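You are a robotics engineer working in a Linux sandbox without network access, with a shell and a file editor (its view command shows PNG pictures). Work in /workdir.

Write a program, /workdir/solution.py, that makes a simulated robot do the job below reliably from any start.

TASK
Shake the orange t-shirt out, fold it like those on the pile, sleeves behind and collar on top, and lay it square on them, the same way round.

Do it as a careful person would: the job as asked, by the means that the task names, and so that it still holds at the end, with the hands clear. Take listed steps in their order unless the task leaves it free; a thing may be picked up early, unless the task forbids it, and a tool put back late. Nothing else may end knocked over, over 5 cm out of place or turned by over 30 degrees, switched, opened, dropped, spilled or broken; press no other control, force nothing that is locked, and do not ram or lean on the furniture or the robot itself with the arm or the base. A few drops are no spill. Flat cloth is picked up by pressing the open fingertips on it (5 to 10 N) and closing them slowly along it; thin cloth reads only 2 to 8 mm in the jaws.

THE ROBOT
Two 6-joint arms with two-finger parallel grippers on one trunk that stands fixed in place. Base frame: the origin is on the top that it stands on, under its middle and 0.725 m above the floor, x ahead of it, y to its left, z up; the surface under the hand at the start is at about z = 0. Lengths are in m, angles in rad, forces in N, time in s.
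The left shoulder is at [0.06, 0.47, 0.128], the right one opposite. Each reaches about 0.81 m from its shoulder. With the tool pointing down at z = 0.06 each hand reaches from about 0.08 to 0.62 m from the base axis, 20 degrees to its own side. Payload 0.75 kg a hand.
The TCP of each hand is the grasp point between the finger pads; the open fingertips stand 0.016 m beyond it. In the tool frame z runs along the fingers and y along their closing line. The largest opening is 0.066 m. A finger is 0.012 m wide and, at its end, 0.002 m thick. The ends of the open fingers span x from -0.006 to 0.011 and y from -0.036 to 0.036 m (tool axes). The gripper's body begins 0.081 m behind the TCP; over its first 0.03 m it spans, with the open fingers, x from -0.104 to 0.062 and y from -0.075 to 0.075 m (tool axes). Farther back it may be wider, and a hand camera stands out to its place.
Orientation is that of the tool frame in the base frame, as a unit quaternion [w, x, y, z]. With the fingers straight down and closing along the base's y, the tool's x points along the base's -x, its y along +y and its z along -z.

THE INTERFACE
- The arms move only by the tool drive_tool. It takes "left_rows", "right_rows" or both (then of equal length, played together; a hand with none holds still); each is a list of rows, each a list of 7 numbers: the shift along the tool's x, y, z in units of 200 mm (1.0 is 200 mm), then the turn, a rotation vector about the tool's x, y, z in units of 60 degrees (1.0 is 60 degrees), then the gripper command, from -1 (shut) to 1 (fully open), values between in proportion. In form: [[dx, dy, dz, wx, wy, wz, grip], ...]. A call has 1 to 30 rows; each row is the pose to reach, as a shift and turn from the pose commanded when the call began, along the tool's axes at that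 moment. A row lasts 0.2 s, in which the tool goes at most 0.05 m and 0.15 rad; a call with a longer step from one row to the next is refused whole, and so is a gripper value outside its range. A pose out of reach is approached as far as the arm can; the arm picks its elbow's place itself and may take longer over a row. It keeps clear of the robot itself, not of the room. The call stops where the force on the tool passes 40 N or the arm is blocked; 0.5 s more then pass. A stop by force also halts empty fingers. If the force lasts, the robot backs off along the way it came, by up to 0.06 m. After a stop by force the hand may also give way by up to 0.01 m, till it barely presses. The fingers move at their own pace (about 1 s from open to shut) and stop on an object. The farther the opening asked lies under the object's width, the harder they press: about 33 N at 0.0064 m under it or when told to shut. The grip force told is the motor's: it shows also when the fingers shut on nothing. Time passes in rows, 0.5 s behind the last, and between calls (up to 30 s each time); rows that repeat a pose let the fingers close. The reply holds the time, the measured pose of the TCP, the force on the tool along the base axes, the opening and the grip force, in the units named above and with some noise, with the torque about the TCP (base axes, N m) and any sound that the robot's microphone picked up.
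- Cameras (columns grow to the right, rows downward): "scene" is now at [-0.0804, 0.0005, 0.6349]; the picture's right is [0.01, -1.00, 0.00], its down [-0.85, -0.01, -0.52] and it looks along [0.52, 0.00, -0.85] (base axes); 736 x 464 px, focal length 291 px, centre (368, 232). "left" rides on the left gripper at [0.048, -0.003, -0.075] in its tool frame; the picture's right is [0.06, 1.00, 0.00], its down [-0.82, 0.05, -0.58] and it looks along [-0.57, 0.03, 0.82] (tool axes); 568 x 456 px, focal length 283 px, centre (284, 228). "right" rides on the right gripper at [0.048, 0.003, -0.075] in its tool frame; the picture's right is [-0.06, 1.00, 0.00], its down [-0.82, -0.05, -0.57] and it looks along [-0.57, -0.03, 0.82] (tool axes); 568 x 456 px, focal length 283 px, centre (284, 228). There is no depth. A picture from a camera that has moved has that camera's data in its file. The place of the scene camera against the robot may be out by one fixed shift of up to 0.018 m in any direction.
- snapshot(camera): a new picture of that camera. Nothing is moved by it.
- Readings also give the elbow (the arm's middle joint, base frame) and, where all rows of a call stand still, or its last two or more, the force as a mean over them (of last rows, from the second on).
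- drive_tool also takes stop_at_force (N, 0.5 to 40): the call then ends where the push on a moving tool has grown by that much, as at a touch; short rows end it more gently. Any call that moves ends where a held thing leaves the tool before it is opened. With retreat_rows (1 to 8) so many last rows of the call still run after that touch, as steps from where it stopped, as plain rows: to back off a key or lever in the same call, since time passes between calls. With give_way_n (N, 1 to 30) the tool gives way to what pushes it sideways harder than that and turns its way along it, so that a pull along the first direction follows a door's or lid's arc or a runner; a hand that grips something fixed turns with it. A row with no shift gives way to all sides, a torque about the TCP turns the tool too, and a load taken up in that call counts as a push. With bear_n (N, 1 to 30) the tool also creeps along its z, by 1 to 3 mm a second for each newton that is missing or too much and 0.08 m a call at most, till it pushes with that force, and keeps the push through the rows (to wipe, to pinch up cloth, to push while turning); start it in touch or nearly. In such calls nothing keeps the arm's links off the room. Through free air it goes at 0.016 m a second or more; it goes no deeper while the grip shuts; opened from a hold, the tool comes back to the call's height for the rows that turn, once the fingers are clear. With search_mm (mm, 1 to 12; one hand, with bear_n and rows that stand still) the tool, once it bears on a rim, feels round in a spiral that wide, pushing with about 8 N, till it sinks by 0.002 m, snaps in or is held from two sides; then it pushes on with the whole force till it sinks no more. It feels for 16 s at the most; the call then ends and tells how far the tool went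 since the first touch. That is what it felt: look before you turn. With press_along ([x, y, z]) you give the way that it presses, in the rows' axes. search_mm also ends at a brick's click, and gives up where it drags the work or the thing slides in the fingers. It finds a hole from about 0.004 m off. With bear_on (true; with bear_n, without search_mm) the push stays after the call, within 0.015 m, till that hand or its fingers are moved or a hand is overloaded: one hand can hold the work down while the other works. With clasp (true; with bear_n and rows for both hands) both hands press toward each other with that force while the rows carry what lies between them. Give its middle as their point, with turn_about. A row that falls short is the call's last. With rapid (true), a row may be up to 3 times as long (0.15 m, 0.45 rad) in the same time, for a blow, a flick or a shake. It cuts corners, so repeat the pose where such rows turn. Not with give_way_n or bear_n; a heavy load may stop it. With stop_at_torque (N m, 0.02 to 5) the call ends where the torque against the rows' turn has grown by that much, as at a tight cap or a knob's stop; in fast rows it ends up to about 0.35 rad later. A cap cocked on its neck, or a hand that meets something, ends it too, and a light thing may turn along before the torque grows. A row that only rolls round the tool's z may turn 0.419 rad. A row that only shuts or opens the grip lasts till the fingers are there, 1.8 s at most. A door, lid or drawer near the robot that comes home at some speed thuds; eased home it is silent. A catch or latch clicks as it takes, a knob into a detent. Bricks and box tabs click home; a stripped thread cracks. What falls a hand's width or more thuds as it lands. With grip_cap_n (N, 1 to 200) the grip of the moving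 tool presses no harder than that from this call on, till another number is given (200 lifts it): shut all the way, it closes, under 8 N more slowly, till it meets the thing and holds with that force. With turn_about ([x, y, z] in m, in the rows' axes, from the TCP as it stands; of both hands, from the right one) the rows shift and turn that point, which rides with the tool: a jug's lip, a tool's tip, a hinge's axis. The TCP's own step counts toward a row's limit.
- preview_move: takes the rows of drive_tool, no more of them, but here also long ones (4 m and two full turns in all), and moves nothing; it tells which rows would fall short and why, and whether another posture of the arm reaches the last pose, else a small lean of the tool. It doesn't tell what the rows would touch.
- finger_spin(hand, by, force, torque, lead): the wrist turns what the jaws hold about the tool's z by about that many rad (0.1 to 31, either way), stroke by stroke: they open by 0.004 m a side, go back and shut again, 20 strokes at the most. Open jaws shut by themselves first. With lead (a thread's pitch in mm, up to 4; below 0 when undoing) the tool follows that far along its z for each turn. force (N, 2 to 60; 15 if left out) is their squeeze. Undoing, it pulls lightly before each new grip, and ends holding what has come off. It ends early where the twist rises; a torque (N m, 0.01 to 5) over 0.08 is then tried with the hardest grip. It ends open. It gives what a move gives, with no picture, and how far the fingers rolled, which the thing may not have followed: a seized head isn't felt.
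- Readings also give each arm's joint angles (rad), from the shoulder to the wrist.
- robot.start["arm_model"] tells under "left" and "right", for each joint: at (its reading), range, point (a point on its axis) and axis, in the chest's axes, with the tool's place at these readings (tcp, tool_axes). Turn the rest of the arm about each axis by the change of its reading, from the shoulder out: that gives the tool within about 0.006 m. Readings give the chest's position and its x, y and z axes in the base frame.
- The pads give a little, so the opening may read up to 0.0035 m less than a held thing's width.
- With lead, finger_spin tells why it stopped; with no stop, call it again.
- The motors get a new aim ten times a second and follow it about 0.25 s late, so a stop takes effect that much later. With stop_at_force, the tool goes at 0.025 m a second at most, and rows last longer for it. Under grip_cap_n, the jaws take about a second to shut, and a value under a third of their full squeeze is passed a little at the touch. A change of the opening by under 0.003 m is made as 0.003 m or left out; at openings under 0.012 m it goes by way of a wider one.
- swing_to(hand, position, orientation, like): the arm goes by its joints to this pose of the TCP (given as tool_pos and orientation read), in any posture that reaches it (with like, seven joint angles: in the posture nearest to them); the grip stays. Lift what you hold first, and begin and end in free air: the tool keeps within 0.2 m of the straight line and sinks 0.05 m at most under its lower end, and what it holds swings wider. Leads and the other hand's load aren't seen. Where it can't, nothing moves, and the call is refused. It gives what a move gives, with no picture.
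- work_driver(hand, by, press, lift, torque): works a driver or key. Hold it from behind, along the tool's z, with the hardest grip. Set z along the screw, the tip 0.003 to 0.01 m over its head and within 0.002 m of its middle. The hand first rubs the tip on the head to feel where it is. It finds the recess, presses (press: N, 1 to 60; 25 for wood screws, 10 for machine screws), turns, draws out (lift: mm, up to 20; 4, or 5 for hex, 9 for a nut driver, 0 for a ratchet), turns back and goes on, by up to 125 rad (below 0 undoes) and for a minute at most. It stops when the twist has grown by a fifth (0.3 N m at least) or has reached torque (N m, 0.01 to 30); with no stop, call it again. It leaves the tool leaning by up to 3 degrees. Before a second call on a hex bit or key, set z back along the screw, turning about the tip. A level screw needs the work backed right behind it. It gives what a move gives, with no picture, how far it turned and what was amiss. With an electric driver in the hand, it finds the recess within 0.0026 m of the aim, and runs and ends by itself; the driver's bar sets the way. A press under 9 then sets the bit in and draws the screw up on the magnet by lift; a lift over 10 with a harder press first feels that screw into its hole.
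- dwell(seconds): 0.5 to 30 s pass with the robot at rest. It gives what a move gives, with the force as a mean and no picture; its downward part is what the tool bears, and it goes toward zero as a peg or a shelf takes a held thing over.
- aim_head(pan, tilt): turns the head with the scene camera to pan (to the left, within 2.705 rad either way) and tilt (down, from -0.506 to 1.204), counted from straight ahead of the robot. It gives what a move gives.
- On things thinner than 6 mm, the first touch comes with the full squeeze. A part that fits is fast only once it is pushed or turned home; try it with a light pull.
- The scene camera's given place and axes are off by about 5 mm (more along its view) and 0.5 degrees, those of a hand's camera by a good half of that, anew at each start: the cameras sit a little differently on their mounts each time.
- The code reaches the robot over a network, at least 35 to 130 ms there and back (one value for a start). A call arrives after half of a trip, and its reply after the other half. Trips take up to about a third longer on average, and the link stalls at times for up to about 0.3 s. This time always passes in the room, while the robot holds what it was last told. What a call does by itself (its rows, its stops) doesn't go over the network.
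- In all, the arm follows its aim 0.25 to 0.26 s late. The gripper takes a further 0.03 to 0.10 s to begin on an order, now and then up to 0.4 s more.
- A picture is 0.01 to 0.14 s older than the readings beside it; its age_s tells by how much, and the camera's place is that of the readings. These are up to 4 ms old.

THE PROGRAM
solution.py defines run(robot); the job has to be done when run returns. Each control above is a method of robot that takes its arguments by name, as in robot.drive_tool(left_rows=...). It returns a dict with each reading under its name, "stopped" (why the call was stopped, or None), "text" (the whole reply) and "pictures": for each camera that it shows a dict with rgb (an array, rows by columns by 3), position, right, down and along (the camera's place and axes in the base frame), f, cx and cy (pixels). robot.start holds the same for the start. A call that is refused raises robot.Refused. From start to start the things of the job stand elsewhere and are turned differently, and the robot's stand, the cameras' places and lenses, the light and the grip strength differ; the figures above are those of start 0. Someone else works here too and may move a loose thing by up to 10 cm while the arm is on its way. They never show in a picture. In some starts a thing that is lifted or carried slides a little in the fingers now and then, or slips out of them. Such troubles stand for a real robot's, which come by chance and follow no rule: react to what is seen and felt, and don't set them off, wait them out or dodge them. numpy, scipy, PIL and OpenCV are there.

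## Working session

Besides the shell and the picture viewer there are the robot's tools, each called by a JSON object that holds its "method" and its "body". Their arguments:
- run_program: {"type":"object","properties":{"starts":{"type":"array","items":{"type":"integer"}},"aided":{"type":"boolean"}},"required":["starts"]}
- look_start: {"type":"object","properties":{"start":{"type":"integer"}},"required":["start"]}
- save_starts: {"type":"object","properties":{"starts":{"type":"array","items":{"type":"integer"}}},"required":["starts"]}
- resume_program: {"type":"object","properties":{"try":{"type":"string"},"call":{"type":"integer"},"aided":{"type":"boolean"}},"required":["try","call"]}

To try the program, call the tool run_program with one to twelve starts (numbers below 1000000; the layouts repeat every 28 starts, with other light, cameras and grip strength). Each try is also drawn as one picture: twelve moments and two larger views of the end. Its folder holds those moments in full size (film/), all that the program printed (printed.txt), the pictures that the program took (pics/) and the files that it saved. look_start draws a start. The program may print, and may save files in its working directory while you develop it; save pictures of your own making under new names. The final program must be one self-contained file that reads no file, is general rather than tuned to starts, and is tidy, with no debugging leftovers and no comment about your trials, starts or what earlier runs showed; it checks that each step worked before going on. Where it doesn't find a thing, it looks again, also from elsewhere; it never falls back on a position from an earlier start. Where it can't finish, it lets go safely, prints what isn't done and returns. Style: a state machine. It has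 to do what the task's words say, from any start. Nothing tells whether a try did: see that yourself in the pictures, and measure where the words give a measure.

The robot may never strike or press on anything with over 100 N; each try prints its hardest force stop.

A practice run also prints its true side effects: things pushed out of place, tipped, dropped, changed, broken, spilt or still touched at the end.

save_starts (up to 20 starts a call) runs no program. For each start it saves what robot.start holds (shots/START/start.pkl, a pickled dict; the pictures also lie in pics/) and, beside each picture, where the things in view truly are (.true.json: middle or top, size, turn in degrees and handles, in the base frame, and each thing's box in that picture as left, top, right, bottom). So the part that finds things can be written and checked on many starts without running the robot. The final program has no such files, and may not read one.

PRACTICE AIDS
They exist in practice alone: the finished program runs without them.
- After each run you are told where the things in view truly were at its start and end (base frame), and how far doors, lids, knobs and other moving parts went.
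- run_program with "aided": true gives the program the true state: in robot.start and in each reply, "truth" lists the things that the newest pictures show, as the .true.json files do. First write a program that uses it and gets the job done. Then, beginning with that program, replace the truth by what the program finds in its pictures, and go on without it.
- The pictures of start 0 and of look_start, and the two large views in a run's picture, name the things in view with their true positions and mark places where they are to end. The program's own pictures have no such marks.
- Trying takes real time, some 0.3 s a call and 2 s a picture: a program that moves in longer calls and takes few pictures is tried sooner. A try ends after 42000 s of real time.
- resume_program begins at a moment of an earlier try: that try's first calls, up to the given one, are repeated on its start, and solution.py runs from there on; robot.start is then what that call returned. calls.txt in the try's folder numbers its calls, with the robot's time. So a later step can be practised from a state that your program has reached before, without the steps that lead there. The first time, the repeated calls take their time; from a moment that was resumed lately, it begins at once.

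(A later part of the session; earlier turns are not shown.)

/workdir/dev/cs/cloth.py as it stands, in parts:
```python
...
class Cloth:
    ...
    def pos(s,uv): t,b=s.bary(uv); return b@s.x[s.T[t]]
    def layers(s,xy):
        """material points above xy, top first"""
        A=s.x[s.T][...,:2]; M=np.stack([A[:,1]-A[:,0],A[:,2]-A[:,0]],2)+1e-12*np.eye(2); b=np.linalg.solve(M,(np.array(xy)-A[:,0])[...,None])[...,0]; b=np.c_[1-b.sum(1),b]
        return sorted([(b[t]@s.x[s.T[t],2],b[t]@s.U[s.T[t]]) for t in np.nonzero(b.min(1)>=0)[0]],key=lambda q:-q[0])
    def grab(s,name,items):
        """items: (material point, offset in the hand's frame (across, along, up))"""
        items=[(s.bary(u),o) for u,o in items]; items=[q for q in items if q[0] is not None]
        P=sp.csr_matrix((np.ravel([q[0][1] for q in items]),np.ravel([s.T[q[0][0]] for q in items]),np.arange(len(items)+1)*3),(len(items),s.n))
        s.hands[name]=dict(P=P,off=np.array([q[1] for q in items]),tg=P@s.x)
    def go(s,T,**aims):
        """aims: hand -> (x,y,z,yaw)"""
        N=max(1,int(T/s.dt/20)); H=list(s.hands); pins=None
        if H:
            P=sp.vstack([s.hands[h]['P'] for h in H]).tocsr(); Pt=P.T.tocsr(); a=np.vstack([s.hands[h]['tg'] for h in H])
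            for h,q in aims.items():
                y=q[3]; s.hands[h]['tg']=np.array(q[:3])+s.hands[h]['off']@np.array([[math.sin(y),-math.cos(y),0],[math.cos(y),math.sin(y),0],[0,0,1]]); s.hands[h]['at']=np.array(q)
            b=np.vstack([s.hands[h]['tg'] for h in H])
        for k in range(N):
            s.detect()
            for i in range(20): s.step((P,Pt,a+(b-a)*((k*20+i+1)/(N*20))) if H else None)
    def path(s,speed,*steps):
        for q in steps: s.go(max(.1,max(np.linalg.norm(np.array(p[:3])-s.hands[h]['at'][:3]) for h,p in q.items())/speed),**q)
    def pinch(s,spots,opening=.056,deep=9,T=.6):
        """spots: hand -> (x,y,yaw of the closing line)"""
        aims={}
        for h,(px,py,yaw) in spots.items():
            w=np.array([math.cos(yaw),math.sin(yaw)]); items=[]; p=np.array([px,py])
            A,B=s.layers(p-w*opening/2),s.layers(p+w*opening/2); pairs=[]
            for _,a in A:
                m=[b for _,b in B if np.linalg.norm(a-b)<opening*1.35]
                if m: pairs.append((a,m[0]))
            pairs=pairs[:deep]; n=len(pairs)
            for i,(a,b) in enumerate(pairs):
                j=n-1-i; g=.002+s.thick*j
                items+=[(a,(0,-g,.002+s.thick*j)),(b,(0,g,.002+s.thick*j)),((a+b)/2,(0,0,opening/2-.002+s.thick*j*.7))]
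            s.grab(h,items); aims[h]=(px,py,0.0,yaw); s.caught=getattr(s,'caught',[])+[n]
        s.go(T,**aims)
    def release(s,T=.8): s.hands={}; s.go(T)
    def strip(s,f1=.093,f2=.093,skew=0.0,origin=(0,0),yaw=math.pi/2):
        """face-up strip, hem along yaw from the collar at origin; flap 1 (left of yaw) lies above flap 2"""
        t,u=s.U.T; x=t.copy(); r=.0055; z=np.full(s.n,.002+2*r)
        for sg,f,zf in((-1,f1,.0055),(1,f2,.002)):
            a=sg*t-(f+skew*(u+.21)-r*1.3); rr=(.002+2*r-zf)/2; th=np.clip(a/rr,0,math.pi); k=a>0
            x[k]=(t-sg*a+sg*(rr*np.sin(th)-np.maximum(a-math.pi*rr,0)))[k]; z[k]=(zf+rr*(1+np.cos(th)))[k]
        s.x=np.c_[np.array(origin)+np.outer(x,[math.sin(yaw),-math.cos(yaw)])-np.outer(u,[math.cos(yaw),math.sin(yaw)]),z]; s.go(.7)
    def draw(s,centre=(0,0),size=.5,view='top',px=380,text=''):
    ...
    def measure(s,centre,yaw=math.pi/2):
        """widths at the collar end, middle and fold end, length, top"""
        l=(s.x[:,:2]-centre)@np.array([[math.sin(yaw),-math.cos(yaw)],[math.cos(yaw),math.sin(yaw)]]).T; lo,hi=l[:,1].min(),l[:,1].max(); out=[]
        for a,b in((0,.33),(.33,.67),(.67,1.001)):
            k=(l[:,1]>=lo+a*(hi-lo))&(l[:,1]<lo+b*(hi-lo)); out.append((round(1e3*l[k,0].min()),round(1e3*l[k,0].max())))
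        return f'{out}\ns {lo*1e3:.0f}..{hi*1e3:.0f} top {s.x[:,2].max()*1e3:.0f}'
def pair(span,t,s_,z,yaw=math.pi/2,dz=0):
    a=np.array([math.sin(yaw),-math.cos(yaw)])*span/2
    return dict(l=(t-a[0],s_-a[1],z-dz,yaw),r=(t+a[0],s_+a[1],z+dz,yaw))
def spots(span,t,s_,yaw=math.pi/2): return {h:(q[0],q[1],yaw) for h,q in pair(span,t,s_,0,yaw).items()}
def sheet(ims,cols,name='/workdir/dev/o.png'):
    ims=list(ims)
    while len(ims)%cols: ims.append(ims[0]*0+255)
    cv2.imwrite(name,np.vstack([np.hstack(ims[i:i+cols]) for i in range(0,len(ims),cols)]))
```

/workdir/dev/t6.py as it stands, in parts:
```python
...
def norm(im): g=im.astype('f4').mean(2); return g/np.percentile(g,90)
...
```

```bash
cd /workdir/dev; sed -n '/def fold_sides/,$p' job_015.py; cat dry.py; cat fake.py; cat sh.py; cat endm.py
```

```text
    def fold_sides(self):
        """Held along one fold line, the shirt is laid there and back, which puts both sides under it."""
        back = direction(FOLD_LINE + math.pi / 2)

        def line(near, z, inward=0.3, lean=0.0, rise=0.0):
            return stretched(STRIP_MIDDLE + near * back, FOLD_LINE, V.get('span', 0.355), z, inward, -lean * back, rise=rise)

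        self.shake_out(line(-0.03, 0.44, 0.45), 3)
        self.peek('hangG')  #dev
        tilt, turn = V.get('tilt', 0.3), V.get('turnz', 0.2)
        self.arms.move(speed=0.3, **line(0.075, 0.365, 0.4))
        self.arms.move(speed=0.2, **through(line(0.075, 0.335, 0.4), line(0.02, 0.3), line(-0.06, turn + 0.048, rise=-0.005),
                                            line(-0.135, turn, rise=-0.008)))
        self.peek('turn')  #dev
        self.arms.move(speed=0.2, **through(line(-0.07, turn - 0.03, lean=0.3 * tilt), line(0.0, 0.1, lean=0.7 * tilt),
                                            line(0.05, 0.05, lean=tilt), line(V.get('end', 0.08), 0.02, lean=tilt)))
        self.expect_hold(*HANDS)
        self.let_go(*HANDS, opening=0.024, shift=0.018 * back)
        return self.fold_onto_pile

    def fold_onto_pile(self):
        """Lifts the strip at its middle, so that it hangs in two, and drapes it over the pile."""
        view = self.look()
        self.pile = find_pile(view) or self.pile
        shape = Silhouette(view)
        laid = Frame(STRIP_MIDDLE - 0.22 * direction(FOLD_LINE), FOLD_LINE + math.pi)
        yoke = shape.match(YOKE_LINE, laid.yaw, R(15), near=laid.xy(0, -0.008), within=0.045)
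        stations = np.linspace(-0.08, -0.36, 5)
        edges = np.array([[laid.local(shape.edge(laid.xy(0, s), k * laid.axes()[0]))[0] for k in (-1, 1)]
                          for s in stations])
        collar = laid.local(yoke.frame.origin)
        log('STRIP', yoke.quality, collar, edges.round(3).tolist(), laid.local(shape.edge(laid.xy(0, -.3), -laid.axes()[1])))  #dev
        slope, offset = np.polyfit(stations, edges.mean(1), 1)
        fold = collar[1] - FOLDED_LENGTH
        span = np.clip(np.median(np.diff(edges)) - V.get('inset', 0.05), 0.11, 0.16)
        line = laid.yaw - slope - math.pi / 2
        self.take(stretched(laid.xy(offset + slope * fold, fold), line, span, 0.012, (0.55, 0.45)), V.get('open', 0.04), V.get('force', 6.0))

        pile = Frame(self.pile.frame.xy(0, -0.003), self.pile.frame.yaw + R(1))

        def over(s, z, lean=0.0):
            return stretched(pile.xy(0, s), pile.yaw + math.pi / 2, span, z, (0.8, 0.2), -lean * direction(pile.yaw))

        s0, z0 = V.get('ready', (-0.12, 0.25))
        aside = 0.02 * direction(line + math.pi)
        lifted = {h: self.arms.raised(h, 0.23, aside) for h in HANDS}
        drape = [over(-0.02, 0.16, 0.1), over(0.05, 0.105, 0.2), over(0.102, 0.066, 0.25)]
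        if V.get('quick'):
            self.arms.move(speed=0.4, **through(lifted, over(s0, z0), over(s0 + 0.03, z0 - 0.025)))
        else:
            self.arms.move(speed=0.45, **lifted)
            self.peek('hangP')  #dev
            self.arms.move(speed=0.24, **through(over(s0 + 0.01, 0.265), over(s0, z0)))
        self.peek('ready')  #dev
        self.arms.move(speed=0.18, **through(*drape))
        self.peek('placed')  #dev
        self.let_go(*HANDS, shift=0.025 * direction(pile.yaw))
        self.peek('end')  #dev
        self.arms.move(speed=0.5, opening={'left': 0.066}, left=pose_for('left', at(pile.xy(-0.21, 0.03), 0.09), R(-45), lean=0.55 * direction(R(-45)))); self.robot.snapshot(camera='left')  #dev
        return None

    def recover(self):
        """Goes on from whatever hold is left, or picks the shirt up anew."""
        holding = [h for h in HANDS if self.arms.holds(h)]
        if holding:
            self.holder = holding[-1]
            return self.find_tips
        self.let_go(*HANDS, opening=0.04)
        self.holder = 'left'
        return self.pick_up

    def peek(self, tag): log('TAG', tag); self.robot.snapshot(camera='scene')  #dev


def run(robot):
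    robot = dev_start(robot)  #dev
    job = Job(robot)
    robot.arms = job.arms  #dev
    state, troubles = job.survey, 0
    while state:
        log('STATE', state.__name__)  #dev
        try:
            state = state()
        except (Trouble, robot.Refused) as trouble:
            print(f'{state.__name__}: {trouble}')
            log('TROUBLE', trouble); job.peek('trouble')  #dev
            troubles += 1
            state = job.recover if troubles <= V.get('troubles', 1) and job.arms.reading['clock'] < 110 else None
import os; os.chdir('/tmp')
import sys; sys.path.insert(0,'/workdir/dev')
from fake import *
exec(open('/workdir/solution.py').read())
def mirrored(line): return [(-t, s) for t, s in line[::-1]]
def poly(pts,hole=None):
    m=np.zeros(map_points(0).shape[:2],np.uint8)
    for p,c in((pts,1),(hole,0)):
        if p is not None: cv2.fillPoly(m,[((np.array(p)-(MAP_X[0],MAP_Y[0]))/MAP_STEP)[:,::-1].round().astype(np.int32)],c)
    return m
half=[NECK,(0.035,-0.011),COLLAR,SEAM,CUFF,CUFF_END,ARMPIT,HEM]; full=np.array(half+mirrored(half)); kite=np.array([(0,-.11),(.02,-.13),(0,-.17),(-.02,-.13)])
strip=[NECK,(0.035,-0.011),COLLAR,(0.093,-0.016),(0.093,-0.424)]; strip=np.array(strip+mirrored(strip))
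packet=[NECK,(0.035,-0.011),COLLAR,(0.093,-0.016),(0.093,-0.226)]; packet=np.array(packet+mirrored(packet))
def box(x,y,r=0.012): return poly([(x-r,y-r),(x+r,y-r),(x+r,y+r),(x-r,y+r)])
def shirt(anchor,xy,yaw,front=True):
    F=Frame(np.zeros(2),R(yaw)); F=Frame(np.array(xy)-F.xy(anchor),R(yaw)); return poly(F.xy(full),F.xy(kite) if front else None)
for sid in map(int,sys.argv[1:]):
    print('=====',sid); cnt={}
    Ls=iter([0.39,0.55]*15); View.hanging_length=lambda s,p: next(Ls)
    def mask(s,z=0):
        t=CUR['last']; cnt[t]=cnt.get(t,0)+1
        if t.startswith('find_tips'): return box(.17,.12) if job_ref[0].pose['left'].p[1]<.33 and job_ref[0].opening['left']==0 and (t=='find_tips1')==(JOB[0].holder=='left') else box(.17,-.06)
        if t=='spread':
            H=np.array([(.1,.3),(.3,.3),(.3,.08),(.24,-.03),(.1,-.13)])
            return poly(H*[1,-1]+[0,.17] if V.get('first')=='right' and cnt[t]==1 else H)
        if t=='take_collar': return poly([(.1,.3),(.24,.2),(.3,.08),(.3,-.13),(.1,-.13)])
        if t=='take_sleeve': return box(.28,.28)
        if t=='lay_by_sleeves': return shirt(HEM,(.3,.3),202)
        if t.startswith('lay_by_diagonal'): return shirt((.093,-.044),(.19,0),200,not os.environ.get('BACK'))
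        if t=='turn_over': return shirt((.093,-.044),(.205,-.166),250,cnt[t]>1)
        if t.startswith('fold_in_half') and 'tuck' in V: F=Frame(STRIP_MIDDLE-.135*direction(FOLD_LINE),FOLD_LINE+math.pi); return poly(F.xy(np.maximum(strip,(-1,-.335))),F.xy(kite))
        if t.startswith('take_packet'): F=Frame(JOB[0].packet.xy(0,-.105),FOLD_LINE+math.pi); return poly(F.xy(packet),F.xy(kite))
        if t.startswith('fold_in_half') or t.startswith('turn_hem'): return poly(Frame(STRIP_MIDDLE-.21*direction(FOLD_LINE),FOLD_LINE+math.pi).xy(strip),Frame(STRIP_MIDDLE-.21*direction(FOLD_LINE),FOLD_LINE+math.pi).xy(kite))
        if t.startswith('lay_on_pile'): return poly(Frame(STRIP_MIDDLE+.14*direction(FOLD_LINE),FOLD_LINE+math.pi).xy(packet),Frame(STRIP_MIDDLE+.14*direction(FOLD_LINE),FOLD_LINE+math.pi).xy(kite))
        if t.startswith('inspect'): P=JOB[0].pile.frame; return poly(Frame(P.xy(0,-.114),P.yaw+math.pi).xy(packet))
        return box(.15,.13,.08)
    View.cloth_mask=mask
    f=Fake(sid); pic=__import__('util').loadpic(f'/workdir/runs/009_start{sid%12}/pics/002_scene.png'); f.pics=lambda c: pic
    zs=iter([0]*3+[1]*99); Spy.shirt=lambda s: dict(own_corners=[[0,0,float(JOB[0].__dict__.get('attempt',0))]]*4,neck=[0,0,0],lies_open=0)
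    _log=log; JOB=[None]; job_ref=[None]; _init=Job.__init__
    def init(s,r): _init(s,r); JOB[0]=s; job_ref[0]=s.arms
    Job.__init__=init
    def log(*a):
        _log(*a)
        if a[0]=='STATE': print('      ',a[1],round(f.clock))
        if a[0]=='TROUBLE' or a[0] in('SHOULDER','HEM','STRIP','PACKET','SPREAD','FINAL') and os.environ.get('V'): print(*a)
    f.pile=find_pile(View(pic)).frame; f.wall=find_pile(View(pic)).frame.origin@[.707,-.707]+.188; run(f); log=_log; Job.__init__=_init; print('       end',round(f.clock))
"""Dry-run robot: checks row limits, reach, joint limits and clearances."""
import numpy as np, pickle, math
from scipy.spatial.transform import Rotation as Rot
from kin import ik, SH
class Refused(Exception): pass
def spheres(h,p,R):
    M=R.as_matrix(); out=[]
    for loc,r in [((0,0,0),.015),((0,0,-.04),.03),((0,.045,-.1),.033),((0,-.045,-.1),.033),((-.078,0,-.12),.034),((.045,0,-.085),.022),((0,0,-.14),.04),((0,0,-.2),.04)]:
        out.append((p+M@np.array(loc),r))
    w=p-0.2*M[:,2]; d=w-SH[h]; rr=np.hypot(d[0],d[1]); D=min(np.linalg.norm(d),.605)
    up=np.arctan2(d[2],rr)+np.arccos((.306**2+D*D-.09)/(2*.306*D)); e=SH[h]+.306*np.array([np.cos(up)*d[0]/rr,np.cos(up)*d[1]/rr,np.sin(up)])
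    for t in np.linspace(0,1,7): out.append((e+t*(w-e),.04))
    return np.array([o[0] for o in out]),np.array([o[1] for o in out])
class Fake:
    Refused=Refused
    def __init__(s,sid=0,pics=None):
        s.start=pickle.load(open(f'/workdir/shots/{sid}/start.pkl','rb')); s.pics=pics; s.st=dict(s.start); s.clock=0; s.wall=.62; s.n=0
        s.p={h:np.array(s.start[h+'_tool_pos']) for h in SH}
        s.R={h:Rot.from_quat(np.roll(s.start[h+'_orientation'],-1)) for h in SH}
    def rep(s):
        s.n+=1
        for h in SH:
            s.st[h+'_tool_pos']=s.p[h].tolist(); s.st[h+'_orientation']=np.roll(s.R[h].as_quat(),1).tolist()
            s.st[h+'_force']=[0,0,0]; s.st[h+'_moment']=[0,0,0]
        s.st['clock']=round(s.clock,1); s.st['stopped']=None
        return dict(s.st)
    def aim_head(s,**k): s.clock+=1; return s.rep()
    def dwell(s,seconds): s.clock+=seconds; return s.rep()
    def snapshot(s,camera):
        r=s.rep()
        if s.pics: r['pictures']={camera:s.pics(camera)}
        return r
    def drive_tool(s,**k):
        hs=[h for h in SH if h+'_rows' in k]; n=len(k[hs[0]+'_rows']); assert n<=30
        p0=dict(s.p); R0=dict(s.R); m=3 if k.get('rapid') else 1; worst={}
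        def note(key,val,lim):
            if val<lim: worst[key]=min(worst.get(key,9),round(float(val),3))
        for i in range(n):
            for h in hs:
                r=np.array(k[h+'_rows'][i]); p=p0[h]+R0[h].apply(r[:3]*.2); R=R0[h]*Rot.from_rotvec(r[3:6]*np.pi/3)
                if np.linalg.norm(p-s.p[h])>.05*m+1e-9 or (R*s.R[h].inv()).magnitude()>.15*m+1e-9: raise Refused(f'row {i} {h}')
                s.p[h]=p; s.R[h]=R; s.st[h+'_width']=max(0.003,(r[6]+1)*.033)
                q=ik(h,p,R); note(h+' reach',.606-q['d'],.012)
                if 'q' in q:
                    note(h+' pitch',q['q'][4],.25); note(h+' pitchmax',2.19-q['q'][4],.05); note(h+' roll',3.0-abs(q['q'][5]),.2); note(h+' elbow',3.1-q['q'][2],.1)
            S={h:spheres(h,s.p[h],s.R[h]) for h in SH}
            note('hands',(np.linalg.norm(S['left'][0][:,None]-S['right'][0][None],axis=2)-S['left'][1][:,None]-S['right'][1][None]).min(),.025)
            for h in hs:
                c,r=S[h]
                note(h+' post',(np.hypot(c[:,0]+.08*np.clip(c[:,2]-.0,0,1)/.63*0.5,c[:,1])-r-.025).min(),.025)
                note(h+' wall',(s.wall-(c[:,0]-c[:,1])/2**.5-r).min(),.02)
                if hasattr(s,'pile'):
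                    e=np.maximum(np.column_stack([abs(s.pile.local(c))-(.095,.115),c[:,2]-.042]),0); note(h+' pile',(np.linalg.norm(e,axis=1)-r)[1:].min(),.012)
                note(h+' table',(c[2:,2]-r[2:]).min(),.015)
                b=np.linalg.norm(c[:8]-(SH[h]*[1,1,.4]),axis=1)-r[:8]-.1; note(h+' base',b.min(),.02)
        s.clock+=.2*n+.6
        if 'bear_n' in k:
            for h in hs: s.p[h]=s.p[h]-[0,0,.011]
        if worst: print('  call',s.n+1,worst,{h:np.round(s.p[h],2).tolist() for h in hs})
        return s.rep()
"""sh.py run tag [starts] : top-down sheet of the snapshot after LOOK tag"""
from util import *
import glob,sys,re,os
def snaps(run,s):
    d=f'/workdir/runs/{run}_start{s}'; out=[]; tag=''; cam=np.zeros(3)
    fs=sorted(glob.glob(d+'/pics/*_scene.png')); rec=pickle.load(open(d+'/rec.pkl','rb'))
    T=[r[3].get('truth') for r in rec if r[0]=='snapshot' and r[1]['camera']=='scene']
    fs=fs[len(fs)-len(T):]; k=0
    for l in open(d+'/log.txt'):
        if l.startswith('LOOK'): tag=l[5:].strip()
        if l.startswith('TROUBLE'): tag='trouble'
        if l.startswith('CAM'): cam=np.array(re.findall(r'-?\d+\.\d*(?:e-?\d+)?',l),float)
        if ' snap scene' in l: out.append([tag,fs[k],T[k]]); k+=1
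    return out,cam
def load(f,cam):
    p=loadpic(f); p['position']=p['position']+cam; return p
if __name__=='__main__':
    run,tags=sys.argv[1:3]; S=[int(a) for a in sys.argv[3].split(',')] if len(sys.argv)>3 and sys.argv[3]!='all' else sorted(int(d.split('start')[1]) for d in glob.glob(f'/workdir/runs/{run}_start*'))
    raw=len(sys.argv)>4 and sys.argv[4]=='raw'; ims=[]; res=float(os.environ.get('RES',0.0015)); cols=int(os.environ.get('COLS',4))
    box=eval(os.environ.get('BOX','(-0.08,0.56),(-0.32,0.36)'))
    for s in S:
        L,cam=snaps(run,s)
        for tag in tags.split(','):
          for t,f,T in L:
            if t!=tag: continue
            p=load(f,cam)
            if raw: im=cv2.resize(cv2.cvtColor(p['rgb'],cv2.COLOR_RGB2BGR)[:400,130:650],None,fx=.9,fy=.9,interpolation=cv2.INTER_AREA)
            else: im=top(p,float(os.environ.get('Z',0.004)),*box,res)
            im=np.clip(im*(215/np.percentile(im,85)),0,255).astype('u1')
            T=[x for x in (T or []) if 'orange' in x['name']]
            if T and not raw:
                for k,c in enumerate(T[0]['own_corners']+[T[0]['neck']]):
                    q=(int((box[1][1]-c[1])/res),int((box[0][1]-c[0])/res)); cv2.circle(im,q,2,(255,255,0),-1)
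            cv2.putText(im,f'{s} {t}',(30,40),0,.7,(255,0,255),2); ims.append(im)
    while len(ims)%cols: ims.append(ims[0]*0)
    cv2.imwrite('/workdir/dev/o.png',np.vstack([np.hstack(ims[i:i+cols]) for i in range(0,len(ims),cols)]))
"""endm.py run : end state in the pile's frame"""
import pickle,sys,glob,numpy as np,math
run=sys.argv[1]
for s in sorted(int(d.split('start')[1]) for d in glob.glob(f'/workdir/runs/{run}_start*')):
    try: rec=pickle.load(open(f'/workdir/runs/{run}_start{s}/rec.pkl','rb'))
    except Exception as e: print(s,e); continue
    T=[r[3]['truth'] for r in rec if r[0]=='snapshot' and r[1]['camera']=='scene' and r[3].get('truth')]
    if not T: continue
    teal=[x for t in T for x in t if 'teal' in x['name']][-1]; o=[x for x in T[-1] if 'orange' in x['name']][0]
    if len(sys.argv)>2: print(teal,o); break
    c=np.array(teal['centre'])[:2]; a=math.radians(46); A=np.array([[math.sin(a),-math.cos(a)],[math.cos(a),math.sin(a)]])
    L=lambda p:np.round(1000*np.append(A@(np.array(p[:2])-c),p[2:])).astype(int).tolist()
    print(s,'B,A,C,D',[L(p) for p in o['own_corners']],'neck',L(o['neck']),'box',[L(p)[:2] for p in o['corners']],'top',o.get('top_z'),o['lies_open'])
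```

```bash
cd /workdir/dev/cs; cat > c2.py <<'E'
from cloth import *
import time,sys
from multiprocessing import Pool
def job(a):
    c,f,span=a
    C=Cloth(c=c); C.strip(f,f,origin=(0,-.212)); m0=C.measure((0,0))
    C.pinch(spots(span,0,.01)); C.path(.3,pair(span,0,.01,.25)); C.go(1.0)
    ims=[C.draw(view='back',size=.36,px=300,text=f'c={c} f={f} span={span} {C.caught}')]
    C.pile=((0,.12),math.pi/2); C.path(.18,pair(span,0,.0,.245),pair(span,0,.1,.15),pair(span,0,.17,.095),pair(span,0,.222,.055)); C.release()
    ims+=[C.draw((0,.12),.36,px=300,text=C.measure((0,.12)))]
    print(a,m0.split('\n')[0],C.caught,C.measure((0,.12)).replace('\n',' '),flush=True); return ims
with Pool(2) as p: sheet(sum(p.map(job,[(c,f,s) for c in(.014,.018) for f in(.093,.085) for s in(.11,.09,.07)]),[]),6)
E
time python3 c2.py
```

```text
(0.014, 0.093, 0.07) [(-91, 94), (-87, 90), (-88, 91)] [2, 2] [(-98, 92), (-91, 91), (-87, 92)] s -90..131 top 74
(0.014, 0.093, 0.11) [(-91, 94), (-87, 90), (-88, 91)] [2, 2] [(-115, 109), (-103, 104), (-90, 94)] s -87..133 top 73
(0.014, 0.093, 0.09) [(-91, 94), (-87, 90), (-88, 91)] [2, 2] [(-103, 99), (-95, 88), (-90, 93)] s -89..130 top 77
(0.014, 0.085, 0.11) [(-85, 89), (-78, 82), (-81, 85)] [2, 2] [(-93, 103), (-87, 91), (-82, 84)] s -91..130 top 84
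(0.018, 0.093, 0.11) [(-90, 94), (-86, 89), (-87, 90)] [2, 2] [(-106, 107), (-103, 102), (-90, 93)] s -85..134 top 76
(0.014, 0.085, 0.09) [(-85, 89), (-78, 82), (-81, 85)] [2, 2] [(-93, 100), (-85, 88), (-81, 82)] s -90..130 top 80
(0.018, 0.093, 0.09) [(-90, 94), (-86, 89), (-87, 90)] [2, 2] [(-110, 96), (-101, 89), (-91, 94)] s -90..131 top 75
(0.014, 0.085, 0.07) [(-85, 89), (-78, 82), (-81, 85)] [2, 2] [(-86, 97), (-85, 88), (-82, 83)] s -91..131 top 77
(0.018, 0.093, 0.07) [(-90, 94), (-86, 89), (-87, 90)] [2, 2] [(-97, 94), (-92, 92), (-90, 94)] s -90..130 top 76
(0.018, 0.085, 0.09) [(-85, 89), (-78, 81), (-80, 84)] [2, 2] [(-93, 93), (-88, 82), (-82, 84)] s -91..130 top 82
(0.018, 0.085, 0.11) [(-85, 89), (-78, 81), (-80, 84)] [2, 2] [(-91, 100), (-87, 88), (-82, 85)] s -90..130 top 84
(0.018, 0.085, 0.07) [(-85, 89), (-78, 81), (-80, 84)] [2, 2] [(-89, 95), (-85, 85), (-81, 85)] s -91..131 top 81
real	1m8.498s
user	2m12.341s
sys	0m0.762s
```

View /workdir/dev/o.png

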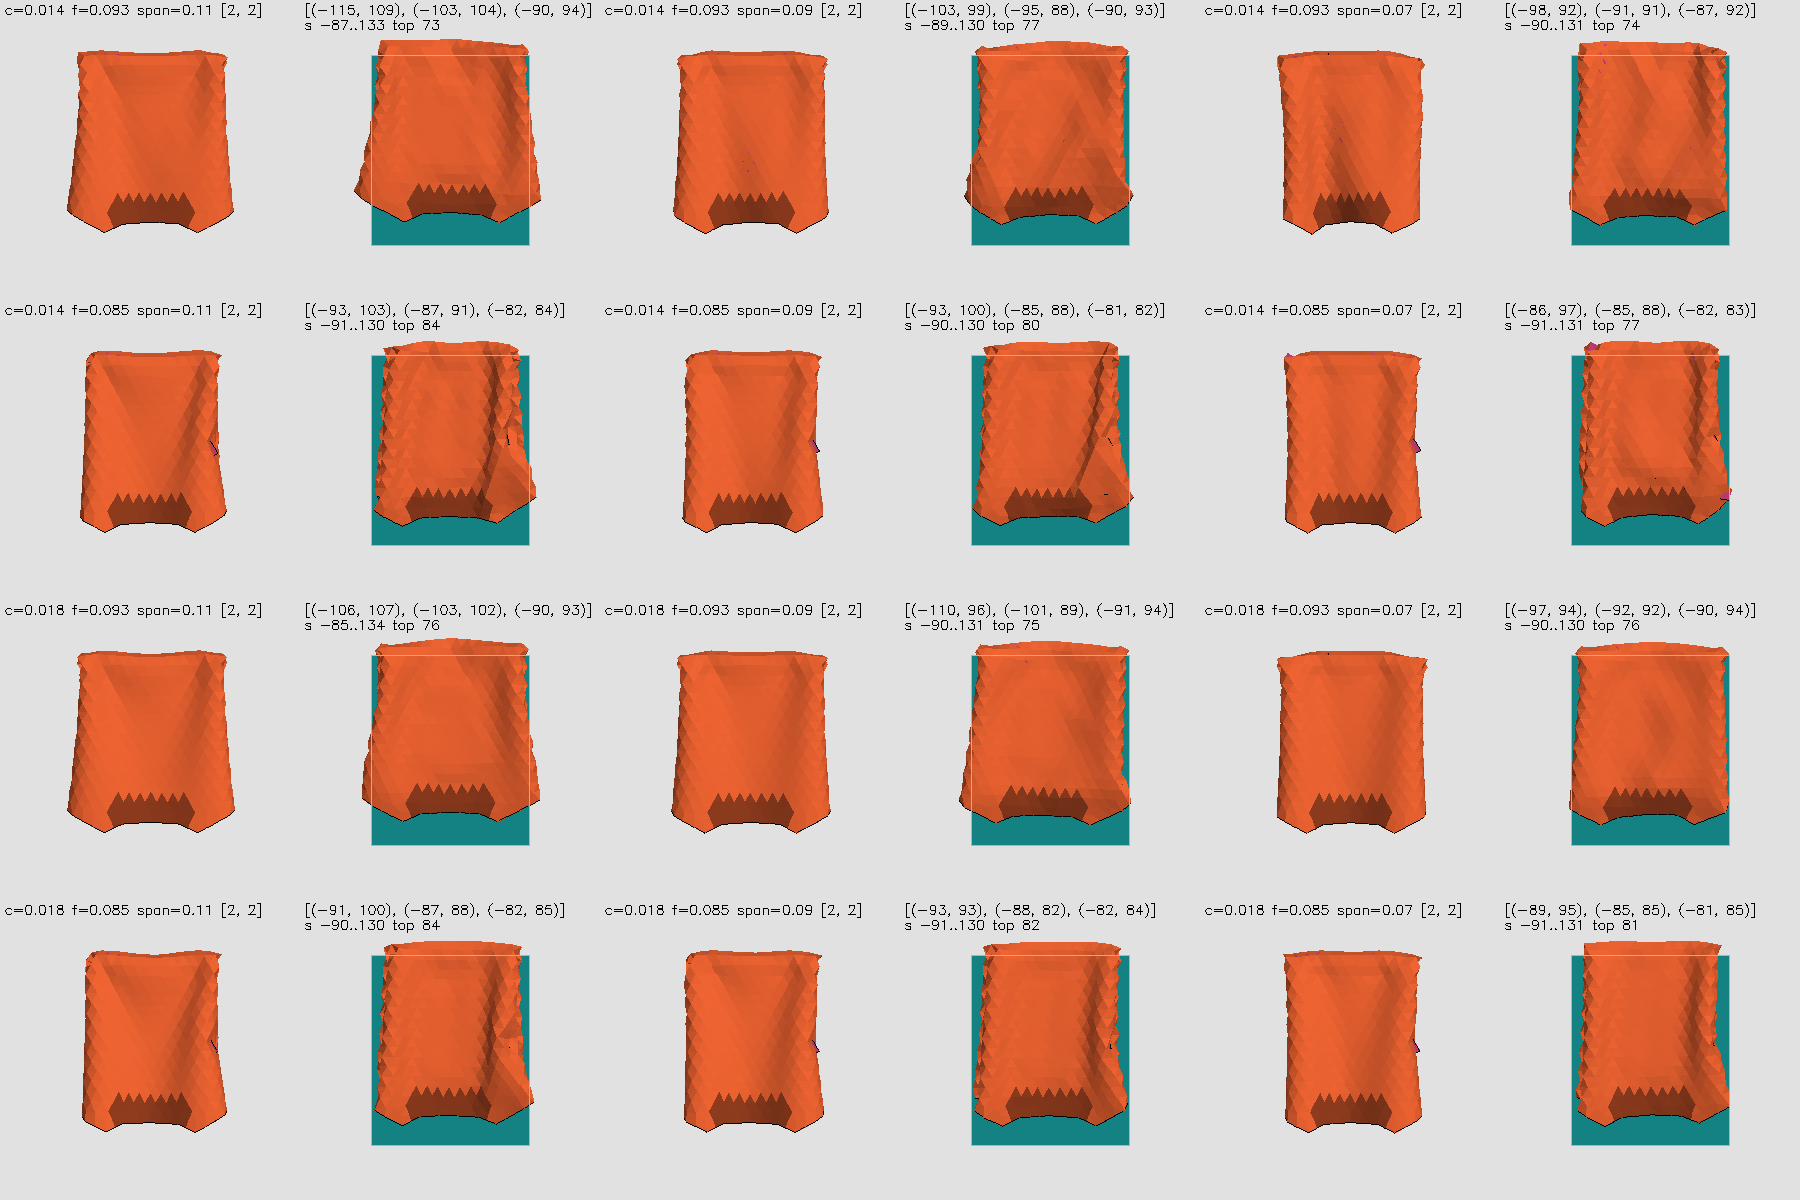

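```bash
cd /workdir/dev/cs; python3 - <<'E'
s=open('cloth.py').read()
s=s.replace("""y=q[3]; s.hands[h]['tg']=np.array(q[:3])+s.hands[h]['off']@np.array(""","""y=q[3]; r=q[4] if len(q)>4 else 0; s.hands[h]['tg']=np.array(q[:3])+s.hands[h]['off']@np.array([[math.cos(r),0,math.sin(r)],[0,1,0],[-math.sin(r),0,math.cos(r)]])@np.array(""")
s=s.replace("def pinch(s,spots,opening=.056,deep=9,T=.6):","def pinch(s,spots,opening=.056,deep=9,T=.6,wide=(0,)):")
old=s[s.index("            A,B=s.layers(p-w*opening/2)"):s.index("            s.grab(h,items)")]
new="""            for e in wide:
              p=np.array([px+e*w[1],py-e*w[0]]); A,B=s.layers(p-w*opening/2),s.layers(p+w*opening/2); pairs=[]
              for _,a in A:
                m=[b for _,b in B if np.linalg.norm(a-b)<opening*1.35]
                if m: pairs.append((a,m[0]))
              pairs=pairs[:deep]; n=len(pairs)
              for i,(a,b) in enumerate(pairs):
                j=n-1-i; g=.002+s.thick*j
                items+=[(a,(e,-g,.002+s.thick*j)),(b,(e,g,.002+s.thick*j))]+[((a+b)/2,(e,0,opening/2-.002+s.thick*j*.7))]*(len(wide)==1)
              if len(wide)>1 and e==wide[0]: items+=[((a+b)/2,(e,0,opening/2-.002+s.thick*(n-1-i)*.7)) for i,(a,b) in enumerate(pairs)]
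"""
s=s.replace(old,new)
s=s.replace("""def pair(span,t,s_,z,yaw=math.pi/2,dz=0):""","""def pair(span,t,s_,z,yaw=math.pi/2,dz=0,roll=(0,0)):""").replace("z-dz,yaw),r=(t+a[0],s_+a[1],z+dz,yaw))","z-dz,yaw,roll[0]),r=(t+a[0],s_+a[1],z+dz,yaw,roll[1]))")
open('cloth.py','w').write(s)
E
cat > c3.py <<'E'
from cloth import *
import time,sys
from multiprocessing import Pool
D=dict(c=.016,f1=.089,f2=.089,skew=0,span=.08,t=0,dz=0,roll=(0,0),slack=0,yaw=0,mid=.01,mu_c=.8,speed=.18,op=.056,up=.3,
       drape=((-.14,.245),(-.04,.15),(.03,.095),(.083,.055)))
def job(a):
    P=dict(D,**a); g=type('o',(),P)
    C=Cloth(c=g.c,mu_c=g.mu_c); C.strip(g.f1,g.f2,g.skew,origin=((g.f1-g.f2)/2,-.212)); m0=C.measure((0,0))
    C.pinch(spots(g.span,g.t,g.mid,math.pi/2+g.yaw),g.op,wide=(-.005,.005)); sp=g.span-g.slack
    k=dict(dz=g.dz/2,roll=g.roll)
    C.path(g.up,pair(sp,0,.01,.25,**k)); C.go(1.0)
    ims=[C.draw(view='back',size=.36,px=300,text=str(a)[1:-1].replace("'",'')+f'\n{C.caught}')]
    C.pile=((0,.14),math.pi/2); C.path(g.speed,*[pair(sp,0,.14+s,z,**k) for s,z in g.drape]); C.release()
    ims+=[C.draw((0,.14),.36,px=300,text=C.measure((0,.14)))]
    print(a,C.caught,C.measure((0,.14)).replace('\n',' '),'neck,hem',[((C.pos(u)[:2]-(0,.14))*1e3).round().astype(int).tolist() for u in((0,-.016),(-.15,-.42),(.15,-.42))],flush=True); return ims
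def main(L):
    with Pool(2) as p: sheet(sum(p.map(job,L,1),[]),6)
if __name__=='__main__':
    main([{},dict(dz=.008),dict(roll=(.35,.35)),dict(roll=(.3,-.3)),dict(slack=.01),dict(slack=-.004),dict(t=.01),dict(yaw=.07),dict(f1=.08,f2=.095),dict(f1=.095,f2=.08),dict(skew=.04),dict(skew=-.04)])
E
time python3 c3.py
```

```text
{'dz': 0.008} [2, 2] [(-96, 99), (-88, 95), (-86, 87)] s -105..114 top 80 neck,hem [[1, -90], [-39, -81], [35, -72]]
{} [2, 2] [(-98, 100), (-91, 89), (-86, 86)] s -107..114 top 80 neck,hem [[-5, -93], [-33, -79], [38, -80]]
{'roll': (0.35, 0.35)} [2, 2] [(-89, 111), (-86, 100), (-88, 88)] s -106..115 top 74 neck,hem [[5, -92], [-14, -74], [59, -69]]
{'roll': (0.3, -0.3)} [2, 2] [(-94, 93), (-87, 89), (-87, 86)] s -108..112 top 74 neck,hem [[-1, -94], [-29, -79], [30, -79]]
{'slack': 0.01} [2, 2] [(-99, 95), (-91, 90), (-84, 86)] s -108..114 top 75 neck,hem [[-2, -92], [-37, -80], [34, -79]]
{'slack': -0.004} [2, 2] [(-98, 102), (-92, 95), (-86, 87)] s -105..115 top 75 neck,hem [[-1, -91], [-39, -79], [42, -78]]
{'t': 0.01} [2, 2] [(-109, 87), (-102, 81), (-96, 76)] s -106..115 top 74 neck,hem [[-11, -91], [-37, -79], [34, -79]]
{'yaw': 0.07} [2, 2] [(-102, 100), (-91, 96), (-86, 89)] s -110..110 top 76 neck,hem [[-11, -95], [-38, -83], [53, -77]]
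{'f1': 0.08, 'f2': 0.095} [2, 2] [(-93, 98), (-88, 88), (-84, 87)] s -110..112 top 78 neck,hem [[-6, -94], [-31, -81], [50, -80]]
{'f1': 0.095, 'f2': 0.08} [2, 2] [(-96, 104), (-86, 93), (-84, 86)] s -106..116 top 76 neck,hem [[10, -91], [-45, -79], [35, -80]]
{'skew': 0.04} [2, 2] [(-103, 100), (-96, 89), (-85, 88)] s -108..113 top 75 neck,hem [[-3, -93], [-23, -78], [28, -78]]
{'skew': -0.04} [2, 2] [(-102, 93), (-95, 89), (-87, 87)] s -109..113 top 78 neck,hem [[0, -95], [-54, -78], [44, -80]]
real	1m8.068s
user	2m11.066s
sys	0m1.044s
```

View /workdir/dev/o.png

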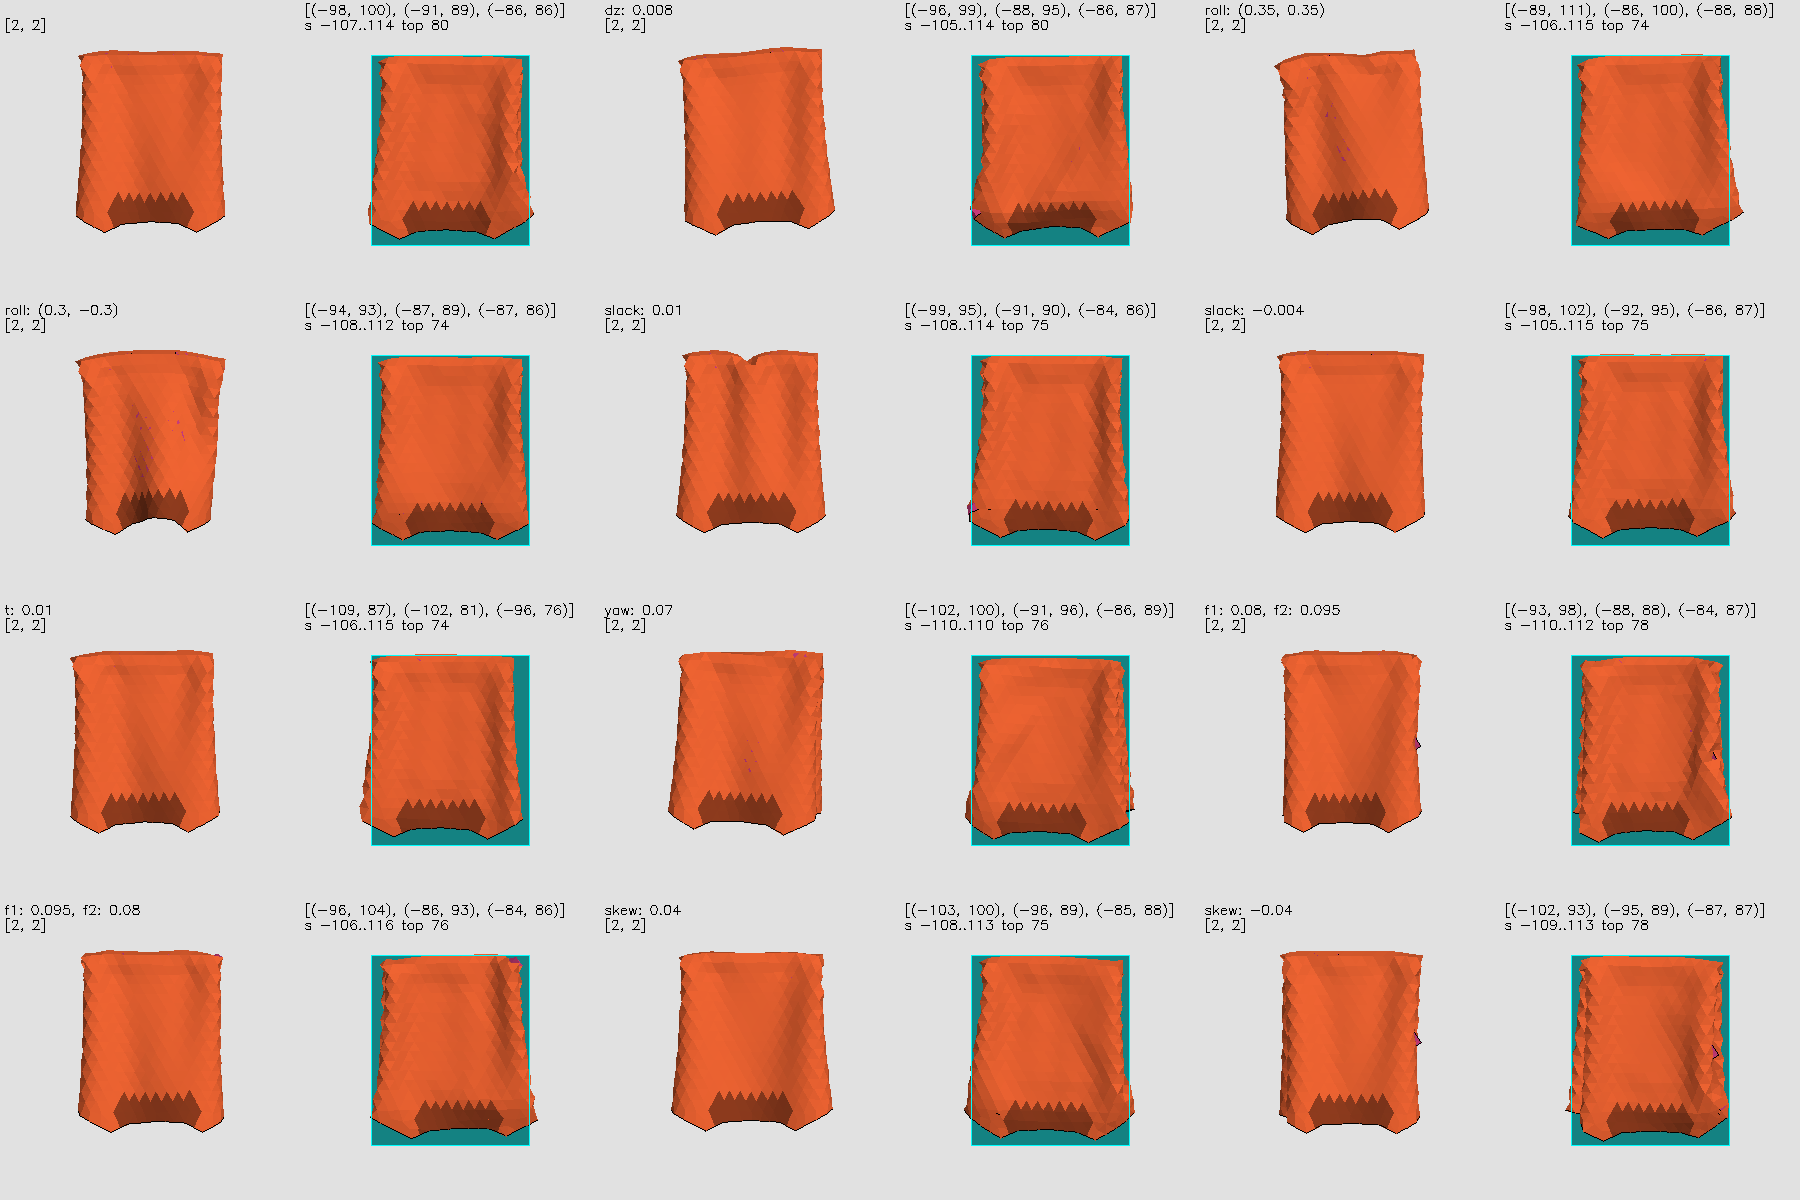

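```bash
cd /workdir/dev; python3 endm.py 015; for s in 0 1 2 3 4 5; do echo == $s; grep -E "VARIANT" ../runs/015_start$s/log.txt; grep -E "^  #" ../runs/015_start$s/log.txt | grep "t=" | tail -1 | cut -c1-60; done; ls -la --time-style=full-iso ../runs/017_start0 ../runs/017_start11 | head -40; grep -E "STATE|^  #.*t=" ../runs/017_start0/log.txt | cut -c1-50 | awk '/STATE/{print; getline; print}'
```

```text
0 B,A,C,D [[94, -64, 42], [-81, -35, 61], [-24, -73, 43], [43, -59, 54]] neck [7, -111, 43] box [[-96, 113], [-114, -85], [113, -92], [95, 118]] top 0.072 0.36
1 B,A,C,D [[121, -62, 9], [-132, -44, 2], [20, -56, 51], [39, -72, 43]] neck [-23, -118, 40] box [[-107, -99], [104, -96], [89, 103], [-98, 114]] top 0.076 0.35
2 B,A,C,D [[82, -74, 49], [-114, -62, 2], [-1, -38, 49], [69, -97, 46]] neck [-17, -121, 38] box [[-108, 107], [-111, -98], [135, -84], [84, 107]] top 0.078 0.36
3 B,A,C,D [[111, -66, 11], [-103, -65, 28], [-41, -101, 45], [85, -103, 40]] neck [-14, -122, 29] box [[-98, 100], [-132, -92], [134, -79], [94, 84]] top 0.081 0.37
4 B,A,C,D [[131, -55, 2], [-113, -40, 3], [-5, -48, 50], [89, -77, 45]] neck [-40, -117, 40] box [[-120, -91], [135, -99], [99, 105], [-100, 121]] top 0.069 0.39
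5 B,A,C,D [[91, -67, 46], [-83, -69, 47], [12, -31, 48], [37, -52, 55]] neck [-23, -100, 43] box [[-111, -81], [126, -77], [102, 104], [-89, 113]] top 0.079 0.32
6 B,A,C,D [[69, -76, 49], [-90, -101, 54], [23, -31, 60], [37, -86, 43]] neck [-44, -105, 47] box [[-86, 112], [-100, -106], [120, -82], [72, 110]] top 0.081 0.32
7 B,A,C,D [[77, -69, 52], [-85, -90, 52], [28, -41, 55], [22, -80, 46]] neck [2, -112, 43] box [[-96, 105], [-107, -98], [122, -76], [80, 119]] top 0.083 0.33
8 B,A,C,D [[141, -48, 2], [-81, -73, 47], [-32, -56, 58], [115, -69, 1]] neck [-18, -113, 43] box [[-113, -94], [127, -81], [106, 98], [-104, 104]] top 0.077 0.34
9 B,A,C,D [[-353, 58, 2], [-219, 163, 4], [-174, -171, 15], [-281, -192, 7]] neck [-48, -178, 7] box [[-363, 54], [-296, -208], [13, -156], [-174, 184]] top 0.062 0.55
10 B,A,C,D [[100, -65, 37], [-31, -76, 56], [2, -51, 49], [43, -100, 43]] neck [-6, -119, 39] box [[-88, 111], [-101, -89], [120, -101], [99, 109]] top 0.074 0.34
11 B,A,C,D [[-252, 54, 2], [-152, 110, 7], [-115, -185, 13], [-101, -200, 6]] neck [23, -249, 2] box [[-295, 36], [-145, -258], [67, -238], [-106, 130]] top 0.063 0.53
== 0
VARIANT {'troubles': 1, 'span': 0.357, 'tilt': 0.25, 'turnz': 0.2, 'flick': 0.0, 'tilted': (0.28, 0.24), 'open': 0.04, 'force': 6.0, 'quick': False, 'inset': 0.05}
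  #93 t=169.5 (4558s) n=5 rapid | l [0.349, 0.045, 0.083] F[
== 1
VARIANT {'troubles': 1, 'span': 0.357, 'tilt': 0.25, 'turnz': 0.2, 'flick': 0.07, 'tilted': (0.31, 0.17), 'open': 0.04, 'force': 6.0, 'quick': True, 'inset': 0.05}
  #91 t=163.4 (4344s) n=4 rapid | l [0.341, 0.11, 0.085] F[-
== 2
VARIANT {'troubles': 1, 'span': 0.357, 'tilt': 0.25, 'turnz': 0.19, 'flick': 0.0, 'tilted': (0.28, 0.24), 'open': 0.04, 'force': 6.0, 'quick': True, 'inset': 0.05}
  #91 t=158.5 (4596s) n=5 rapid | l [0.342, 0.048, 0.084] F[
== 3
VARIANT {'troubles': 1, 'span': 0.357, 'tilt': 0.25, 'turnz': 0.19, 'flick': 0.07, 'tilted': (0.28, 0.24), 'open': 0.04, 'force': 6.0, 'quick': False, 'inset': 0.06}
  #95 t=167.9 (4377s) n=5 rapid | l [0.345, 0.046, 0.085] F[
== 4
VARIANT {'troubles': 1, 'span': 0.357, 'tilt': 0.25, 'turnz': 0.2, 'flick': 0.0, 'tilted': (0.31, 0.17), 'open': 0.048, 'force': 6.0, 'quick': False, 'inset': 0.06}
  #95 t=169.3 (4467s) n=5 rapid | l [0.345, 0.058, 0.084] F[
== 5
VARIANT {'troubles': 1, 'span': 0.357, 'tilt': 0.25, 'turnz': 0.2, 'flick': 0.07, 'tilted': (0.28, 0.24), 'open': 0.048, 'force': 6.0, 'quick': True, 'inset': 0.06}
  #73 t=142.7 (4132s) n=4 rapid | l [0.348, 0.108, 0.085] F[
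../runs/017_start0:
total 1432
drwxr-xr-x   4 agent agent    4096 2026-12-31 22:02:15.233433968 +0000 .
drwxr-xr-x 122 agent agent    4096 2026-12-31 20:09:54.901187614 +0000 ..
-rw-r--r--   1 agent agent    1810 1970-01-01 00:00:00.000000000 +0000 calls.txt
drwxr-xr-x   2 agent agent    4096 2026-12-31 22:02:15.217433967 +0000 film
-rw-r--r--   1 agent agent 1171098 1970-01-01 00:00:00.000000000 +0000 film.png
-rw-r--r--   1 agent agent   12834 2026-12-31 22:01:47.617432958 +0000 log.txt
drwxr-xr-x   2 agent agent    4096 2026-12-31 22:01:47.602007141 +0000 pics
-rw-r--r--   1 agent agent      34 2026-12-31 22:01:46.279264380 +0000 printed.txt
-rw-r--r--   1 agent agent  208807 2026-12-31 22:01:47.617432958 +0000 rec.pkl
-rw-r--r--   1 agent agent   42875 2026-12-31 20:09:52.142925224 +0000 solution.py

../runs/017_start11:
total 1388
drwxr-xr-x   4 agent agent    4096 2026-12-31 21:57:56.301424504 +0000 .
drwxr-xr-x 122 agent agent    4096 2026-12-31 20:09:54.901187614 +0000 ..
-rw-r--r--   1 agent agent    1788 1970-01-01 00:00:00.000000000 +0000 calls.txt
drwxr-xr-x   2 agent agent    4096 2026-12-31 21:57:56.285424503 +0000 film
-rw-r--r--   1 agent agent 1126863 1970-01-01 00:00:00.000000000 +0000 film.png
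-rw-r--r--   1 agent agent   12382 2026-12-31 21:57:23.081423290 +0000 log.txt
drwxr-xr-x   2 agent agent    4096 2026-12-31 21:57:23.064824119 +0000 pics
-rw-r--r--   1 agent agent      34 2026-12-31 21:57:21.653423238 +0000 printed.txt
-rw-r--r--   1 agent agent  204568 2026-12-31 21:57:23.081423290 +0000 rec.pkl
-rw-r--r--   1 agent agent   42875 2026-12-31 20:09:54.909060749 +0000 solution.py
STATE survey
STATE pick_up
STATE find_tips
  #7 t=11.8 (554s) n=7 rapid | l [0.207, -0.039, 0
STATE spread
  #23 t=44.9 (1698s) n=7 rapid | l [0.299, 0.317, 
STATE take_sleeve
  #28 t=53.8 (1984s) n=10 rapid | l [0.198, 0.403,
STATE lay_by_sleeves
  #33 t=66.7 (2591s) n=7 rapid | l [0.315, 0.392, 
STATE lay_by_diagonal
  #41 t=86.8 (3248s) n=8 rapid | l [0.308, 0.188, 
STATE fold_sides
  #53 t=107.7 (3827s) n=7 rapid | l [0.323, 0.157,
STATE turn_hem_under
  #60 t=122.9 (4118s) n=6 rapid | l [0.173, 0.075,
STATE fold_in_half
  #66 t=140.6 (5061s) n=6 rapid | l [0.136, 0.016,
STATE take_packet
  #72 t=162.8 (5719s) n=6 rapid | l [0.177, 0.087,
STATE take_packet
  #80 t=186.3 (6371s) n=7 rapid | l [0.191, 0.115,
```

```bash
cd /workdir/dev; COLS=6 RES=0.0016 BOX="(0.0,0.55),(-0.36,0.26)" python3 sh.py 015 fold_onto_pile all; cp o.png o1.png; Z=0.055 RES=0.0012 COLS=6 BOX="(0.28,0.68),(-0.32,0.1)" python3 sh.py 015 end all; python3 -c "
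import cv2,numpy as np
a,b=cv2.imread('o1.png'),cv2.imread('o.png'); w=2000
f=lambda i:cv2.resize(i,(w,int(i.shape[0]*w/i.shape[1])),interpolation=cv2.INTER_AREA)
cv2.imwrite('o.png',np.vstack([f(a),f(b)]))"
```

```text
(no output)
```

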